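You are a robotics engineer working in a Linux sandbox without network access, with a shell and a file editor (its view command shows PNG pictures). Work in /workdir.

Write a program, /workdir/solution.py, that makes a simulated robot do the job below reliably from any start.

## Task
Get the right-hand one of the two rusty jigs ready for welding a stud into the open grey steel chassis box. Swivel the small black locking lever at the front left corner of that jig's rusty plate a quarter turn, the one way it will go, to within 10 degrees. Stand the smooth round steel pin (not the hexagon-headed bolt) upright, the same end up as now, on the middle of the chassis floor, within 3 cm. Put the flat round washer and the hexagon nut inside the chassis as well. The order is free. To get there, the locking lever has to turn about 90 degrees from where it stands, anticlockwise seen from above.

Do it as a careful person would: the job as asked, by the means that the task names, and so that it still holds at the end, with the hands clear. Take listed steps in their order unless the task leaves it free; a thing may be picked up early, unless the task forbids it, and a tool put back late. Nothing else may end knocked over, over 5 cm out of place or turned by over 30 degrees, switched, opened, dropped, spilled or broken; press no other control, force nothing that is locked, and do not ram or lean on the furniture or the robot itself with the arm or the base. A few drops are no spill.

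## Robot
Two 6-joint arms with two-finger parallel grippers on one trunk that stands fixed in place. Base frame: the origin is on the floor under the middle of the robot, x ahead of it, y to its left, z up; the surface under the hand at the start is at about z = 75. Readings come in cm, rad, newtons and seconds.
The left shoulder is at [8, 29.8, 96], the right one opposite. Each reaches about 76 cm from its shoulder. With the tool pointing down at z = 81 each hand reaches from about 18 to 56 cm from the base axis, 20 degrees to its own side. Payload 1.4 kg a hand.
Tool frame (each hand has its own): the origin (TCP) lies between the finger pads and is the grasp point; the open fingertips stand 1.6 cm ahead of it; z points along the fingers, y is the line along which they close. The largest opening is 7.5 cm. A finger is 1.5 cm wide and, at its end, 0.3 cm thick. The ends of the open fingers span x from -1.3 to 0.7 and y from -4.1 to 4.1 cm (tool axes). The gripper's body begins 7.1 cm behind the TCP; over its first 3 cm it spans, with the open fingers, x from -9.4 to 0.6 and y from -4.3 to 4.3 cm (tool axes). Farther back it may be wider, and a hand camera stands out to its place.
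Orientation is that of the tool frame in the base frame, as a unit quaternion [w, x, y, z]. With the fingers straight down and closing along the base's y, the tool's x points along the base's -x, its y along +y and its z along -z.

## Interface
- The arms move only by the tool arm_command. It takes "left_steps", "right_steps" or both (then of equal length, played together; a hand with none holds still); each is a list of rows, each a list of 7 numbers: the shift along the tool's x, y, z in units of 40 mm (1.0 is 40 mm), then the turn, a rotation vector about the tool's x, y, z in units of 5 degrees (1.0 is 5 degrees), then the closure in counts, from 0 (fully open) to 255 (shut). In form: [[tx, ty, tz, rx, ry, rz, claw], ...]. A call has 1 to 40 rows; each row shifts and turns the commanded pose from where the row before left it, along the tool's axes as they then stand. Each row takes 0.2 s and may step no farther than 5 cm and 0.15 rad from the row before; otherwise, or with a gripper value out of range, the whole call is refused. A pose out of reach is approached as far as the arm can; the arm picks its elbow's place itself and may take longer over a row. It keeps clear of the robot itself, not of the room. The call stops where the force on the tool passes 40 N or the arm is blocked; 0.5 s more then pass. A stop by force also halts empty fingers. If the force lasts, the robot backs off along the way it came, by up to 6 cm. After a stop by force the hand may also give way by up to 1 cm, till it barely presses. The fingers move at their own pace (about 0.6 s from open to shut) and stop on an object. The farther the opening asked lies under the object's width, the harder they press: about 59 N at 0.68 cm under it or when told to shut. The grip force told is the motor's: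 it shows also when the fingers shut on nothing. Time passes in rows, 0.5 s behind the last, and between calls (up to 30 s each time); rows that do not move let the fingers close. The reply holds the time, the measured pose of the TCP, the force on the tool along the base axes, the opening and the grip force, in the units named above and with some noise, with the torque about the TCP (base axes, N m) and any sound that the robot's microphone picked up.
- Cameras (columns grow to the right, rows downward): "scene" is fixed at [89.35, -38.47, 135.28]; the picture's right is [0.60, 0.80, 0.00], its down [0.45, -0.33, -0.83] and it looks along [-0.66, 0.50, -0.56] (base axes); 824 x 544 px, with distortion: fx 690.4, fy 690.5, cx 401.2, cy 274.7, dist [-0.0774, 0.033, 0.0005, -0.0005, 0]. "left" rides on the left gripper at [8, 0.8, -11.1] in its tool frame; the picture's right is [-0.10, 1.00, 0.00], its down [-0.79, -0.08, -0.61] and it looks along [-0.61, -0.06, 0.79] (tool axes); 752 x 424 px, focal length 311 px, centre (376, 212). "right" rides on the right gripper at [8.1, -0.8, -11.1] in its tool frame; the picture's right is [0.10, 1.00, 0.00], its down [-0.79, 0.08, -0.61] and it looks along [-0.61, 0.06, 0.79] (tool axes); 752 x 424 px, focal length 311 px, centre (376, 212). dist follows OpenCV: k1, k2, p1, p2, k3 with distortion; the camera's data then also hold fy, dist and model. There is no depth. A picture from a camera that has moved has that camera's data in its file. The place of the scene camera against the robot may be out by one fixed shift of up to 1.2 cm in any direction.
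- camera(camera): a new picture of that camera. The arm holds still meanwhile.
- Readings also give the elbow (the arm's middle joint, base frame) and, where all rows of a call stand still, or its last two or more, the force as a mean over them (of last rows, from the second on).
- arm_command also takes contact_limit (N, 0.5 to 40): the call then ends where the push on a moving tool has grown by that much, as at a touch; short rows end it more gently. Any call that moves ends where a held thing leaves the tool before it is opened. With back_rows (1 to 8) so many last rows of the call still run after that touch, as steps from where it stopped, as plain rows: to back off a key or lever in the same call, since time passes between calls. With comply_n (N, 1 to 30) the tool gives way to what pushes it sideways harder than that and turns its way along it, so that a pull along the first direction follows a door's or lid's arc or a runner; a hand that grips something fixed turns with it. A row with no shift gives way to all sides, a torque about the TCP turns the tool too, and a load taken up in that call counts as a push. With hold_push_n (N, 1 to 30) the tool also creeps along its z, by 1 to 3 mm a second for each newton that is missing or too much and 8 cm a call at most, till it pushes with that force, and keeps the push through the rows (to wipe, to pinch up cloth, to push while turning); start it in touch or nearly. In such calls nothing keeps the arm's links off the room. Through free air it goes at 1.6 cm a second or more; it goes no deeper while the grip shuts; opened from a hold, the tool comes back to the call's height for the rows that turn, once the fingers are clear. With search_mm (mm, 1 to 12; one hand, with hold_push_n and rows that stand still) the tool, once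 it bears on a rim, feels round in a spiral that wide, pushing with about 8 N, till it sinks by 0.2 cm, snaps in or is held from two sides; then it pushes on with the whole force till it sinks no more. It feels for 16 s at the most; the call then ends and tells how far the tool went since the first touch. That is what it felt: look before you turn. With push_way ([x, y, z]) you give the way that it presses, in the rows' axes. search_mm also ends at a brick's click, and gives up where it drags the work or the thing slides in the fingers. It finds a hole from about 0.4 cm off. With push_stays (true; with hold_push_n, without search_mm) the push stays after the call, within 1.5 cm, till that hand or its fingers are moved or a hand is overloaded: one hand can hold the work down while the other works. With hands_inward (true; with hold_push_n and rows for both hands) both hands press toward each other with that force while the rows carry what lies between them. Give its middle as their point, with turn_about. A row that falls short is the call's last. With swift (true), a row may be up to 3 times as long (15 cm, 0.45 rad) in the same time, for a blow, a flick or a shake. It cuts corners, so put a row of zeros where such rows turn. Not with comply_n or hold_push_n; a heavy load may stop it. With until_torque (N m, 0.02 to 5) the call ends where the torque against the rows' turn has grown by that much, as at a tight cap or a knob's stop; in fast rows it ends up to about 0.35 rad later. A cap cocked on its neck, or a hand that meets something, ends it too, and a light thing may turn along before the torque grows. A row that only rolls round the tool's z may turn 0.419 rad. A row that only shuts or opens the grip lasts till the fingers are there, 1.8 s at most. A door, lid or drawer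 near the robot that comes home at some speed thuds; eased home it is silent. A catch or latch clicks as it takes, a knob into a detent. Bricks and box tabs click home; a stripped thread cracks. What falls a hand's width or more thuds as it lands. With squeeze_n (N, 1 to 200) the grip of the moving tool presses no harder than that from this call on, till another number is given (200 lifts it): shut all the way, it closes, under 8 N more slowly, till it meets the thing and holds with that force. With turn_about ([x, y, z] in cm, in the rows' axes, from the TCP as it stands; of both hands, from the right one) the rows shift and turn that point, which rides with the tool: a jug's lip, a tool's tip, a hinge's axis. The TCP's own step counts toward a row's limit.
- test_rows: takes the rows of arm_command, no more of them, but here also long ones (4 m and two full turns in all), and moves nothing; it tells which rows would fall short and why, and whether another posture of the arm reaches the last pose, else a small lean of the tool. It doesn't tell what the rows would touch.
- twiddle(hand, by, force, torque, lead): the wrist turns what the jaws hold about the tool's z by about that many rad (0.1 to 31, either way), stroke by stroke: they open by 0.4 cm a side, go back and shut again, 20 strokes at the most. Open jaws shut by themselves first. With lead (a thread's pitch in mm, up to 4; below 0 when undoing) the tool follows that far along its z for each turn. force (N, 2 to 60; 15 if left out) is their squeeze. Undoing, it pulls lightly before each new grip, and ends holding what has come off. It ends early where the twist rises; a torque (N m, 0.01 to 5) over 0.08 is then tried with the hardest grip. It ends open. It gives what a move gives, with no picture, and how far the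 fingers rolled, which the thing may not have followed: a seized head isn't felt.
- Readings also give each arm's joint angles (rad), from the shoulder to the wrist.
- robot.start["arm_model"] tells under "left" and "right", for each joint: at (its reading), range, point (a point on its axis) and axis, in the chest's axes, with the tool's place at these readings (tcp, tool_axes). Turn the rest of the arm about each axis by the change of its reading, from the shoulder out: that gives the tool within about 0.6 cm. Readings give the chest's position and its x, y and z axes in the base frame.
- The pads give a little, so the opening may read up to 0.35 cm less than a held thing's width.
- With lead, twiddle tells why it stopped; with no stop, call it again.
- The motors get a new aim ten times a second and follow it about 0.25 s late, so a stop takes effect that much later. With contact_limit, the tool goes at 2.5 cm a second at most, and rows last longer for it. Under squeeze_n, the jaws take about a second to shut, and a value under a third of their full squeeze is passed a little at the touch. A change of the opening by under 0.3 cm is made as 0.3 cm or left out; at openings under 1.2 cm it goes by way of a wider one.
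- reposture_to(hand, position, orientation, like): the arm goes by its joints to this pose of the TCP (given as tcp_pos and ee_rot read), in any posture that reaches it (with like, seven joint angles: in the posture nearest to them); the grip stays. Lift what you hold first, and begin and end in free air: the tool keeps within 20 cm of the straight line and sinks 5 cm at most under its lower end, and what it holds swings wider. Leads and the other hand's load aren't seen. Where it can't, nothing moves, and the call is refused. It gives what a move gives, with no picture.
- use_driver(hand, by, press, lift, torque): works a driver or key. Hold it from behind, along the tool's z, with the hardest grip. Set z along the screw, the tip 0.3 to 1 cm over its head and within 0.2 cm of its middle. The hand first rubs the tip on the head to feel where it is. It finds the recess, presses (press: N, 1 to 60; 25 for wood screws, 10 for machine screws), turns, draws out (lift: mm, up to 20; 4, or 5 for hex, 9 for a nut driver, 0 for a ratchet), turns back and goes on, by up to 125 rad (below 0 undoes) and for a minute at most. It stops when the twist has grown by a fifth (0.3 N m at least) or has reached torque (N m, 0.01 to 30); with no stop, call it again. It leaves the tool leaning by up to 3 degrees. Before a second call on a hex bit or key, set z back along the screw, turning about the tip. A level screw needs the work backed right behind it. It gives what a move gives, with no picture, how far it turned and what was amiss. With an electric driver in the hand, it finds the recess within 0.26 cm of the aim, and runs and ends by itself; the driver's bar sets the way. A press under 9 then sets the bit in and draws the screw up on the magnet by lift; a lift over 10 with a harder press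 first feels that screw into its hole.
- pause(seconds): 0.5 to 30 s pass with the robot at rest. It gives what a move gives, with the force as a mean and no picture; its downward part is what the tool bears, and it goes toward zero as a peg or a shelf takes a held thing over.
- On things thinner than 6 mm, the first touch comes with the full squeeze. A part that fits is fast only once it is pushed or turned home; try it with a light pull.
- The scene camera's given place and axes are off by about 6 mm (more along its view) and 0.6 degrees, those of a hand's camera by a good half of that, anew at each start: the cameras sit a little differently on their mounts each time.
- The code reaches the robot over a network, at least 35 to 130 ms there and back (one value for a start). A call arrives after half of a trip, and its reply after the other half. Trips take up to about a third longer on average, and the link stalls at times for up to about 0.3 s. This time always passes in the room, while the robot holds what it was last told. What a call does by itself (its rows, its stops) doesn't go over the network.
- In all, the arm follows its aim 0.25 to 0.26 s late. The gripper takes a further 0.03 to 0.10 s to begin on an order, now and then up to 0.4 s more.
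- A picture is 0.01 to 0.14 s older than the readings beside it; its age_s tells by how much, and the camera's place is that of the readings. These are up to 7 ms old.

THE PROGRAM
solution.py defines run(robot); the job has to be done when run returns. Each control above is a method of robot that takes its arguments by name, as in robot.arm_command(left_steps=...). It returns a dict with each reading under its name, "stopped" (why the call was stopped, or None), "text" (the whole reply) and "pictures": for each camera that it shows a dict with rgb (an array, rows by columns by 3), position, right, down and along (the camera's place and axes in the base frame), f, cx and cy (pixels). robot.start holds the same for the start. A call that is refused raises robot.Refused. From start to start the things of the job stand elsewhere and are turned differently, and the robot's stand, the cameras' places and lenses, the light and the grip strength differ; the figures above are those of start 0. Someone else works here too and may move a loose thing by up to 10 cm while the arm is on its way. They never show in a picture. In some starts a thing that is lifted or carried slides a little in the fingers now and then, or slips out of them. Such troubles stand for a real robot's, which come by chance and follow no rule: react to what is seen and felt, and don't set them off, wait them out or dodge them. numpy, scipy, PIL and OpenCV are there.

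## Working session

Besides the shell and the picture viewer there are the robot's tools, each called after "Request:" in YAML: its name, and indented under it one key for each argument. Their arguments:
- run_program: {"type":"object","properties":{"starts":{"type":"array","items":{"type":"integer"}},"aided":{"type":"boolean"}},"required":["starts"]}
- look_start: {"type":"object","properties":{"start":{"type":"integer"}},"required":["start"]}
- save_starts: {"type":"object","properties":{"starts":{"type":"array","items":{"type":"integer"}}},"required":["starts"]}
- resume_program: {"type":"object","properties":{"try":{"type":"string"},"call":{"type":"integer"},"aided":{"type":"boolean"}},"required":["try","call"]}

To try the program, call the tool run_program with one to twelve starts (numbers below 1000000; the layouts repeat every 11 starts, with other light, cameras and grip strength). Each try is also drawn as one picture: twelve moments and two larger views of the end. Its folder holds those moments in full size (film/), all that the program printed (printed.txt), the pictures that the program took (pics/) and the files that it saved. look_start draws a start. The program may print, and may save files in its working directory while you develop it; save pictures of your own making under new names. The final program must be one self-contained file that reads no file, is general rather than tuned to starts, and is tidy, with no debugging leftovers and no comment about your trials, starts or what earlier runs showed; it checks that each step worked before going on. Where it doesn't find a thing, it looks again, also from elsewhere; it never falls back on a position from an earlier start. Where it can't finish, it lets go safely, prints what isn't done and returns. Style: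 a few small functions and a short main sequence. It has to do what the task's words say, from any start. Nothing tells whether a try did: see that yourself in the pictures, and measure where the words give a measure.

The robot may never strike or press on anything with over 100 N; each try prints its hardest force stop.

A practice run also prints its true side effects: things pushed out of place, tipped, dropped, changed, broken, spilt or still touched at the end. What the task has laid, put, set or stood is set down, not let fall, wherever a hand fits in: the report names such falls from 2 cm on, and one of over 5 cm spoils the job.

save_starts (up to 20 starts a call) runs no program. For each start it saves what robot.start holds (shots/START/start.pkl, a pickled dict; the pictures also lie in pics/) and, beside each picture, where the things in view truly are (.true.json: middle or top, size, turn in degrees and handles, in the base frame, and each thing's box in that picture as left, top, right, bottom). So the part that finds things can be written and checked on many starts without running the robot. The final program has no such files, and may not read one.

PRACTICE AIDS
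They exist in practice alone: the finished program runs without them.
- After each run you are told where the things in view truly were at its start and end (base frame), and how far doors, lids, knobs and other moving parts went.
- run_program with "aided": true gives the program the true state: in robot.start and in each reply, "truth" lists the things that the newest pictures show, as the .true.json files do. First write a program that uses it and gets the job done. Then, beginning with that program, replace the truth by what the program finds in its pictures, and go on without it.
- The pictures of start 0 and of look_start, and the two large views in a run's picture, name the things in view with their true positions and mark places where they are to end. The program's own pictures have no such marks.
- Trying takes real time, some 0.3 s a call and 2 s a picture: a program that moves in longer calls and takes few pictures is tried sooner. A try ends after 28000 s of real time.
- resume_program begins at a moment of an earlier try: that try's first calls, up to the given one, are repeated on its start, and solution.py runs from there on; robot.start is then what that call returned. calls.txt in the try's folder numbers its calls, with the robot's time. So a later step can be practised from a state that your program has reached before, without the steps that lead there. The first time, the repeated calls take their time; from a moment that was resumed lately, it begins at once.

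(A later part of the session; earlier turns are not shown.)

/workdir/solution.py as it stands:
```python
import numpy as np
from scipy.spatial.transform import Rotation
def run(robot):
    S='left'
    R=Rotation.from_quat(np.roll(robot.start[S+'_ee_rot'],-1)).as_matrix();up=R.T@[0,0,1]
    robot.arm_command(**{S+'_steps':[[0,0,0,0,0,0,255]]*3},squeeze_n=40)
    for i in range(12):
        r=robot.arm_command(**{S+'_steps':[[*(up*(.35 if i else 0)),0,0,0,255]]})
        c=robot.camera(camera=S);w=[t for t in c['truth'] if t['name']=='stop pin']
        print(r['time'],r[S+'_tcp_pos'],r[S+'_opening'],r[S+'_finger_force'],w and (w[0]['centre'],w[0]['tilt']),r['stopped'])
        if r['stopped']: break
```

View /workdir/v/a.png

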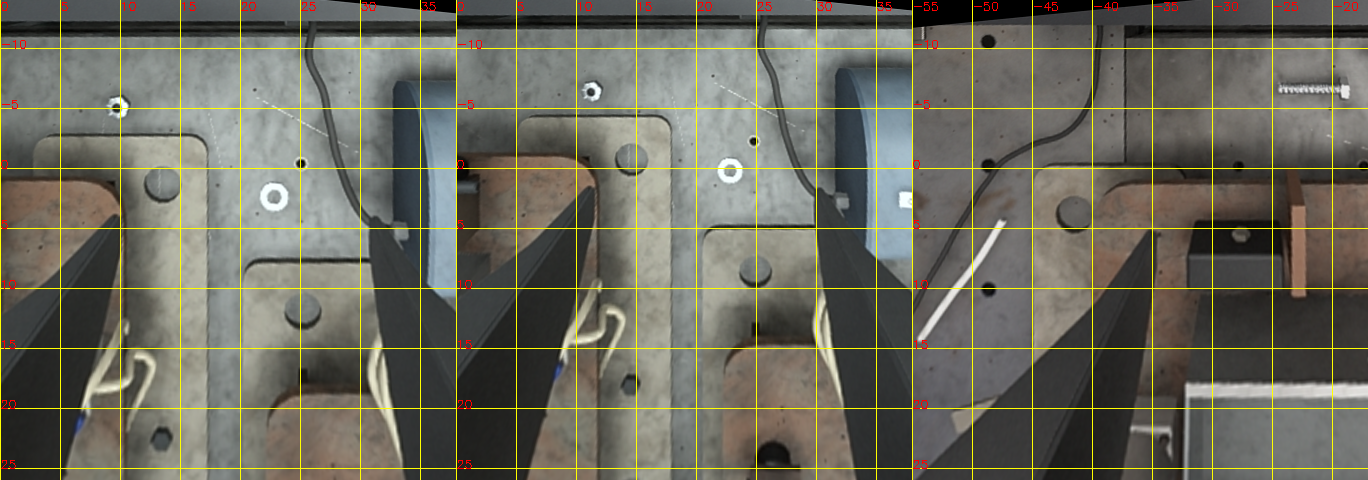

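```bash
cd /workdir && ls && cat mk.sh && wc -l src/*.py && cat src/a_head.py src/b_shapes.py
```

```text
H.py
armlib.py
ba.py
cr.py
dev_collect.py
dev_wrap.py
fl.py
kin.py
lib.py
man.py
mk.sh
mont.py
ortho.py
pics
runs
shots
solution.py
src
start0
t0.py
t1.py
t10.py
t11.py
t12.py
t13.py
t14.py
t15.py
t16.py
t17.py
t18.py
t19.py
t2.py
t20.py
t21.py
t3.py
t4.py
t5.py
t6.py
t7.py
t8.py
t9.py
v
vis.py
vis2.py
x1.py
x2.py
cat src/*.py > solution.py; [ "$1" = clean ] || cat dev_wrap.py $1 >> solution.py; python3 -c "import solution"
   34 src/a_head.py
   79 src/b_shapes.py
  114 src/c_see.py
  153 src/d_arm.py
  107 src/e_bench.py
  191 src/f_job.py
  678 total
"""Get the right-hand welding jig ready: pin, nut and washer into the chassis, locking lever turned.

Things are found by matching their outlines to the edges in several pictures. Each picture is
first levelled by the bench's straight edges and placed by the jig, which also tells how far the
hand truly is from where its motors read. Lengths are in cm; a pose is (x, y, z of the foot, yaw).
"""
import cv2
import numpy as np
from scipy.spatial.transform import Rotation

TABLE, PLATE, FLOOR = 75.0, 80.0, 80.25  # heights of the bench, the rusty plate, the chassis floor
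CLEAR, TRAVEL = 94.0, 100.0              # heights at which a carried thing and an empty hand travel
WIDE_OPEN = 7.5
UP = np.array([0.0, 0.0, 1.0])


class Trouble(Exception):
    """A step did not go as it should."""


def spin(rotvec):
    return Rotation.from_rotvec(rotvec).as_matrix()


def facing(yaw, tilt):
    """Tool axes with the fingers down, swung forward by tilt toward yaw; the jaws close level."""
    return Rotation.from_euler("ZY", [yaw, np.pi - tilt]).as_matrix()


def beside(pose, x, y, z=0.0):
    """A point given in a thing's own axes."""
    return pose[:3] + spin(UP * pose[3]) @ (x, y, z)


# ---- Shapes. An outline has rows of: point, direction, side it shows to, radius of a round flank.

def line(a, b, count, side=(0, 0, 0), radius=0.0):
    a, b = np.array(a, float), np.array(b, float)
    way = (b - a) / np.linalg.norm(b - a)
    return [[*(a + (b - a) * (i + 0.5) / count), *way, *side, radius] for i in range(count)]


def chain(corners, count):
    return [row for a, b in zip(corners, corners[1:]) for row in line(a, b, count)]


def rod(a, b, radius, count):
    return line(a, b, count, radius=radius) + line(a, b, count, radius=-radius)


def ring(radius, z, sides, count=1, near_half=False, at=(0, 0)):
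    """A level regular polygon with this inner radius; many sides make a circle."""
    turns = np.linspace(0, 2 * np.pi, sides + 1)
    corners = np.c_[np.cos(turns), np.sin(turns), 0 * turns] * radius / np.cos(np.pi / sides)
    return [row for a, b in zip(corners, corners[1:])
            for row in line(a + (*at, z), b + (*at, z), count, (a + b) * near_half)]


def moved(outline, axes, origin):
    rows = np.array(outline)
    return np.c_[rows[:, :3] @ axes.T + origin, rows[:, 3:6] @ axes.T, rows[:, 6:9] @ axes.T,
                 rows[:, 9]].tolist()


def lying(view, poses):
    """How well a picture shows a lying pin or bolt: a bright streak with a dark head at one end."""
    streak, left, right = (view.shade(line(*SHANK, 16, radius=r), poses) for r in (0, 0.6, -0.6))
    head, no_head = (view.shade(rod((x, 0, 0.8), (x + 1, 0, 0.8), 0.5, 3), poses) for x in (1.85, -4.2))
    beyond = view.shade(line((-7.1, 0, 0.5), (7.3, 0, 1), 2), poses)
    streak, flank = (np.reshape(shades, (-1, 4, 4)).mean(2) for shades in (streak, np.maximum(left, right)))
    stands_out = np.sort(np.c_[streak - flank, streak.mean(1)[:, None] - beyond])[:, :2].mean(1)
    return 2.5 * stands_out * (1 + np.tanh(3 * (no_head - head).mean(1)))


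def thread(view, pose):
    """How rough a lying shank looks along its length."""
    return abs(np.diff([view.shade(line(*SHANK, 30, radius=r), pose[None]) for r in (-0.25, 0, 0.25)], 2)).mean()


SHANK = (-2.85, 0, 0.6), (1.8, 0, 0.8)
# A shape is a list of outlines, all of which have to show, or a function that rates poses.
SHAPES = {
    "pin": [ring(0.71, 5.8, 6, 3) + ring(0.8, 4.75, 6, 3, True),
            rod((0, 0, 0.1), (0, 0, 3.2), 0.58, 7) + ring(0.5, 0, 12, 1, True)],
    "nut": [ring(0.845, 0.76, 6, 3) + ring(0.845, 0.05, 6, 2, True), ring(0.39, 0.84, 12)],
    "washer": [ring(1.19, 0.25, 20), ring(0.62, 0.25, 14)],
    "fallen pin": lying,
    "bolt": lying,
}
POST = ring(1.15, 0, 16, 1, True) + rod((0, 0, 0), (0, 0, 1.8), 1.28, 3) + ring(0.58, 3.15, 10)
HANDLE = rod((0.8, 0, 2.67), (3.4, 0, 2.67), 0.38, 8) + line((3.67, -0.3, 2.67), (3.67, 0.3, 2.67), 3)
# The jig is measured from the foot of the lever's post.
JIG = (POST + line((-1, -34, 0), (-1, 8, 0), 20) + line((2, 11.7, 0), (8, 11.7, 0), 5)
       + line((-2.62, 4, -4.13), (-2.62, 15, -4.13), 7) + line((-1, 17.17, -4.13), (20, 17.17, -4.13), 9)
       + ring(1.56, -4.13, 10, at=(1.37, 13.48))
       + chain([(0.73, 1.48, 3), (2.15, 1.48, 6.87), (4.9, 1.48, 6.87)], 4)
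       + chain([(0.73, 2.02, 3), (2.15, 2.02, 6.87), (4.9, 2.02, 6.87)], 4)
       + chain([(-2.27, -24.28, 0), (-2.27, -24.28, 5.03), (3.3, -24.28, 5.03)], 4)
       + chain([(-2.27, -23.43, 0), (-2.27, -23.43, 5.03), (3.3, -23.43, 5.03)], 4))
CHASSIS = (line((-7.75, -16, 6.7), (-7.75, 16, 6.7), 14) + line((-7, -16, 6.7), (-7, 8, 6.7), 10)
           + line((7.65, -16, 8.7), (7.65, 16, 8.7), 16)
           + chain([(-7.75, 16.7, 6.6), (-0.7, 16.7, 8.95), (7.65, 16.7, 9.0)], 7)
           + chain([(-7.75, -16.7, 6.7), (0.5, -16.7, 7.8), (7.65, -16.7, 7.8)], 7)
           + [row for s in (1, -1) for row in
              line((7.55 * s, -16, 0.25), (7.55 * s, 16, 0.25), 10, (-s, 0, 0))
              + line((-7, 16.55 * s, 0.25), (7, 16.55 * s, 0.25), 8, (0, -s, 0))])
# The open fingers, in tool axes.
FINGERS = [row for s in (1, -1) for row in
           chain([(0.6, 4.01 * s, 1.5), (0.6, 4.55 * s, -1.4), (0.6, 5.86 * s, -4.45)], 7)
           + line((-0.85, 3.75 * s, 1.2), (-3.87, 3.75 * s, -3.3), 12) + line((0.6, 4 * s, 1), (0.6, 4 * s, -5), 4)
           + line((0.6, 3.85 * s, 1.6), (0.6, 4.05 * s, 1.6), 2) + line((0.6, 4.3 * s, -6.3), (0.6, 5.8 * s, -6.3), 3)]
```

```bash
cd /workdir && cat src/c_see.py src/d_arm.py
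```

```text
# ---- Seeing

def grid(middle, reach, step):
    """All points within reach of the middle, axis by axis."""
    axes = [m + step * np.arange(-round(r / step), round(r / step) + 1) for m, r in zip(middle, reach)]
    return np.stack(np.meshgrid(*axes), -1).reshape(-1, len(axes))


def climb(rate, tries, step):
    """The best-rated point near the tries, and its rating: a random search that narrows down."""
    random, step = np.random.default_rng(0), np.array(step, float)
    for keep in (150, 80, 40, 20, 10, 5, 3, 2, 1):
        ratings = np.concatenate([rate(tries[i:i + 2000]) for i in range(0, len(tries), 2000)])
        best = tries[np.argsort(-ratings)[:keep]]
        near = best[random.integers(len(best), size=300 + 12 * keep)]
        tries = np.r_[best, near + random.normal(size=near.shape) * step]
        step *= 0.65
    return best[0], float(ratings.max())


class View:
    """A picture's edges, with the camera's place and axes."""

    def __init__(self, picture):
        self.lens = np.array([[picture["f"], 0, picture["cx"] - 0.5],
                              [0, picture.get("fy", picture["f"]), picture["cy"] - 0.5], [0, 0, 1]])
        self.place = np.array(picture["position"], float)
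        self.axes = Rotation.from_matrix(np.c_[picture["right"], picture["down"], picture["along"]]).as_matrix()
        self.rgb = cv2.undistort(picture["rgb"], self.lens, np.array(picture.get("dist", [0] * 5), float))
        self.grey = np.float32(self.rgb).min(2) / 255
        smooth = cv2.GaussianBlur(np.float32(self.rgb), (0, 0), 0.8)
        slope = (cv2.Scharr(smooth, -1, 1, 0) + 1j * cv2.Scharr(smooth, -1, 0, 1)) / 32
        edge = (slope ** 2).mean(2)  # squared, so light-to-dark and dark-to-light count alike
        edge /= 1.6 * np.sqrt((abs(edge) + 1e-6) * (cv2.GaussianBlur(abs(edge), (0, 0), 2.5) + 1.4))
        self.edges = np.float32(np.dstack([edge.real, edge.imag]))

    def level(self, reach, on_hand):
        """Turn the camera's axes till the straight edges in the picture run along the base's axes."""
        found = cv2.createLineSegmentDetector().detect(cv2.cvtColor(self.rgb, cv2.COLOR_RGB2GRAY))[0]
        if found is None:
            raise Trouble("the picture shows nothing")
        ends = found.reshape(-1, 2, 2)
        length = np.linalg.norm(ends[:, 0] - ends[:, 1], axis=1)
        rays = np.dstack([ends, np.ones((len(ends), 2))]) @ np.linalg.inv(self.lens).T
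        across, down = abs(rays[..., 0].mean(1)), rays[..., 1].mean(1)
        gripper = on_hand & (down > -0.17) & (across < 0.54 + 1.1 * down)
        use = (length > 20) & ~gripper
        self.segments = rays[use]
        rays, length = rays[use] @ self.axes.T, length[use]
        rays /= np.linalg.norm(rays, axis=2, keepdims=True)
        normal, middle = np.cross(rays[:, 0], rays[:, 1]), rays.mean(1)

        def rate(turns, slack):
            axes = spin(turns).transpose(0, 2, 1)
            off = (abs(normal @ axes) / np.sqrt(1.001 - (middle @ axes) ** 2)).min(2) * self.lens[0, 0]
            return (length / (1 + (off / (0.6 + slack * length)) ** 2)).sum(1)

        turn, _ = climb(lambda t: rate(t, 0.012), grid([0] * 3, [reach] * 3, 0.02), [0.015] * 3)
        turn, _ = climb(lambda t: rate(t, 0.004), turn[None], [0.005] * 3)
        self.axes = spin(turn) @ self.axes

    def sticks(self, height):
        """Poses along the picture's finger-long straight edges, both ways, were they at this height."""
        rays = self.segments @ self.axes.T
        rays = rays[(rays[..., 2] < -0.1).all(1)]
        a, b = (self.place + rays * (height - self.place[2]) / rays[..., 2:]).transpose(1, 0, 2)
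        poses = np.c_[(a + b) / 2, np.arctan2(*(b - a).T[1::-1])][abs(np.linalg.norm(b - a, axis=1) - 4) < 2]
        return np.r_[poses, poses + (0, 0, 0, np.pi)]

    def trace(self, outline, poses):
        """An outline at each pose: pixels and edge normals (as complex numbers), and which rows show."""
        rows, poses = np.float32(outline), np.float32(poses - (*self.place, 0))
        point, way, side = ((rows[:, k] + 1j * rows[:, k + 1]) * np.exp(1j * poses[:, 3:]) for k in (0, 3, 6))
        x, y, z = point.real + poses[:, :1], point.imag + poses[:, 1:2], rows[:, 2] + poses[:, 2:3]
        camera = np.float32(self.lens @ self.axes.T)
        u, v, depth = (a * x + b * y + c * z for a, b, c in camera)
        du, dv, deeper = (a * way.real + b * way.imag + c * rows[:, 5] for a, b, c in camera)
        depth = np.maximum(depth, 1e-3)
        pixel = (u + 1j * v) / depth
        normal = 1j * (du + 1j * dv - pixel * deeper)
        normal /= abs(normal) + 1e-6
        pixel += normal * rows[:, 9] * float(self.lens[0, 0]) / depth
        return pixel, normal, side.real * x + side.imag * y + rows[:, 8] * z <= 0

    def shade(self, outline, poses):
        pixel = self.trace(outline, poses)[0]
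        return cv2.remap(self.grey, np.dstack([pixel.real, pixel.imag]), None, cv2.INTER_LINEAR, borderValue=1)

    def match(self, shape, poses):
        """How well a shape lies on the picture's edges at each pose, from 0 to about 1."""
        if callable(shape):
            return shape(self, poses)
        product = 1.0
        for outline in shape:
            pixel, normal, shows = self.trace(outline, poses)
            edge = cv2.remap(self.edges, np.dstack([pixel.real, pixel.imag]), None, cv2.INTER_LINEAR)
            fit = ((edge[..., 0] - 1j * edge[..., 1]) * normal ** 2).real
            product = product * np.maximum((fit * shows).sum(1) / shows.sum(1), 0.01)
        return product ** (1 / len(shape))

    def align(self, marks, reach):
        """Shift the camera till an outline in the base frame lies on its edges; gives the shift."""
        off, match = climb(lambda offs: self.match([marks], offs) - 0.03 * ((offs / reach) ** 2).sum(1),
                           grid([0] * 4, (reach, reach, reach, 0), reach / 10), (0.15, 0.15, 0.15, 0))
        shift = -off[:3] * (match > 0.17)
        self.place += shift
        return shift


def find(views, shape, tries, step):
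    """The pose at which a shape matches best, judged by the two views that show it best."""
    return climb(lambda poses: np.sort([v.match(shape, poses) for v in views], 0)[-2:].mean(0), tries, step)


# ---- Moving

class Arm:
    """One arm. Poses in and out are true ones: the motors' readings, corrected by what was seen."""

    def __init__(self, robot, side):
        self.robot, self.side, self.reply = robot, side, robot.start
        self.model = {key: np.array(value, float) for key, value in robot.start["arm_model"][side].items()}
        self.chest = np.array(robot.start["chest position"])
        self.base = self.chest + self.model["point"][0]
        self.aim, self.gap = self.read("joint angles"), WIDE_OPEN
        self.shift, self.twist = np.zeros(3), np.eye(3)
        self.tried = []  # x, y and yaw of each grasp begun
        view, (tcp, axes) = View(robot.start["pictures"][side]), self.pose()
        view.place, view.axes = axes.T @ (view.place - tcp), axes.T @ view.axes
        fingers, _ = find([view], [FINGERS], grid([0] * 4, (0.9, 0.9, 1.35, 0), 0.15), (0.1, 0.1, 0.1, 0))
        self.eye, self.eye_axes = view.place - fingers[:3], view.axes

    def read(self, name):
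        return np.array(self.reply[f"{self.side}_{name}"], float)

    def pose(self):
        axes = Rotation.from_quat(np.roll(self.read("ee_rot"), -1)).as_matrix()
        return self.read("tcp_pos") + self.shift, axes @ self.twist

    def bearing(self, point):
        return np.arctan2(point[1] - self.base[1], point[0] - self.base[0])

    def forward(self, joints):
        """The tool's place and axes as they would read at these joint angles, and their Jacobian."""
        turn, origin, pivots, hinges = np.eye(3), self.chest, [], []
        for point, axis, angle in zip(self.model["point"], self.model["axis"], joints - self.model["at"]):
            pivots.append(turn @ point + origin)
            hinges.append(turn @ axis)
            turn = turn @ spin(axis * angle)
            origin = pivots[-1] - turn @ point
        tcp = turn @ self.model["tcp"] + origin
        return tcp, turn @ self.model["tool_axes"].T, np.c_[np.cross(hinges, tcp - pivots) / 20, hinges].T

    def solve(self, tcp, axes, margin=0.05):
        """Joint angles for a pose, or None where they would come nearer than margin to their ends."""
        joints = np.array([0, 0.5, 0, 1.5, 0.8, 1.57, 0])
        for _ in range(40):
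            place, turn, jacobian = self.forward(joints)
            off = np.r_[(tcp - self.shift - place) / 20,
                        Rotation.from_matrix(axes @ (turn @ self.twist).T).as_rotvec()]
            if np.linalg.norm(off) < 1e-4:
                low, high = self.model["range"].T
                return joints if np.minimum(joints - low, high - joints)[high > low].min() > margin else None
            step = jacobian.T @ np.linalg.solve(jacobian @ jacobian.T + 1e-3 * np.eye(6), off)
            joints = joints + step / max(1, abs(step).max() / 0.4)
        return None

    def reach(self, tcp, axes):
        """Joint angles for a pose, with the tool leaning outward no more than it must."""
        hinge = spin(UP * self.bearing(tcp)) @ (0, -1, 0)
        for lean in np.arange(0, 1.0, 0.05):
            joints = self.solve(np.array(tcp, float), spin(hinge * lean) @ axes)
            if joints is not None:
                return joints
        raise Trouble(f"the {self.side} arm cannot reach {np.round(tcp)}")

    def play(self, path, pace=3.0, **options):
        """Run through a list of joint angles at pace cm a row; tells why it stopped, if it did."""
        rows, claw = [], 255 * (1 - self.gap / WIDE_OPEN)
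        for goal in path:
            tcp, axes, _ = self.forward(self.aim)
            way = max(np.linalg.norm(self.forward(goal)[0] - tcp), 36 * np.linalg.norm(goal - self.aim))
            for joints in np.linspace(self.aim, goal, int(way / pace) + 2)[1:]:
                to, turned, _ = self.forward(joints)
                turn = Rotation.from_matrix(axes.T @ turned).as_rotvec(degrees=True)
                rows.append(np.r_[axes.T @ (to - tcp) / 4, turn / 5, claw].tolist())
                tcp, axes = to, turned
            self.aim = goal
        rows.append([0.0] * 6 + [claw])
        for i in range(0, len(rows), 40):
            self.reply = self.robot.arm_command(**{f"{self.side}_steps": rows[i:i + 40]}, **options)
            if self.reply["stopped"] or "out of reach" in self.reply["text"]:
                self.aim = self.read("joint angles")
                return self.reply["stopped"] or "out of reach"
        return None

    def move(self, points, axes, pace=3.0):
        stopped = self.play([self.reach(point, axes) for point in points], pace)
        if stopped:
            raise Trouble(f"the {self.side} arm was stopped: {stopped}")

    def rise(self, top=TRAVEL):
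        (x, y, z), axes = self.pose()
        self.move([(x, y, height) for height in (*np.arange(z + 3, top - 2, 4), top)], axes)

    def park(self):
        self.gap = WIDE_OPEN
        self.move([(20, self.base[1], TRAVEL)], facing(0, 0))

    def withdraw(self):
        self.grip(max(self.gap, self.read("opening") + 0.6) if self.gap < 3 else self.gap)
        self.rise()
        self.park()

    def steer(self, tcp, axes):
        """One step toward a pose, with the command led ahead by as much as each joint lags."""
        joints = self.read("joint angles")
        off, lag = self.reach(tcp, axes) - joints, self.aim - joints
        lag = np.where((abs(off) > 0.002) & (lag * np.sign(off) < 0.003), 0.003 * np.sign(off), lag)
        stopped = self.play([joints + off + lag], 1.0)
        if stopped:
            raise Trouble(f"the {self.side} arm was stopped: {stopped}")

    def settle(self, tcp, axes, within):
        for _ in range(12):
            self.steer(tcp, axes)
            if np.linalg.norm(self.pose()[0] - tcp) < within:
                return
        if np.linalg.norm(self.pose()[0] - tcp) > 3 * within:
            raise Trouble(f"the {self.side} hand did not get to {np.round(tcp)}")

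    def sink(self, tcp, axes, beyond=-0.1):
        """Go straight down in ever smaller steps, this far beyond a pose; tells whether the hand is borne."""
        pushes, stalled = [self.read("ft_force")[2]], False
        for _ in range(40):
            here, turned = self.pose()
            height = here[2] - tcp[2]
            if height < -beyond:
                return False
            if stalled:
                self.play([self.aim + self.reach(here - 0.2 * UP, turned) - self.reach(here, turned)])
            else:
                self.steer(tcp + UP * (height - max(0.4 * height, 0.2)), axes)
            stalled = here[2] - self.pose()[0][2] < 0.07
            if not stalled:
                pushes.append(self.read("ft_force")[2])
            elif self.read("ft_force")[2] > np.median(pushes) + 3:
                return True
        raise Trouble(f"the {self.side} hand does not come down")

    def grip(self, gap, **options):
        self.gap = gap
        self.play([self.aim] * 2, **options)

    def look(self, marks=None):
        """A new, levelled view from the hand, which also corrects the hand's pose."""
        view = View(self.robot.camera(camera=self.side)["pictures"][self.side])
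        tcp, axes = self.pose()
        view.axes = axes @ self.eye_axes
        view.level(0.1, True)
        self.twist = Rotation.from_matrix(self.twist @ axes.T @ view.axes @ self.eye_axes.T).as_matrix()
        view.place = tcp + self.pose()[1] @ self.eye
        if marks:
            self.shift += view.align(marks, 1.5)
        return view
```

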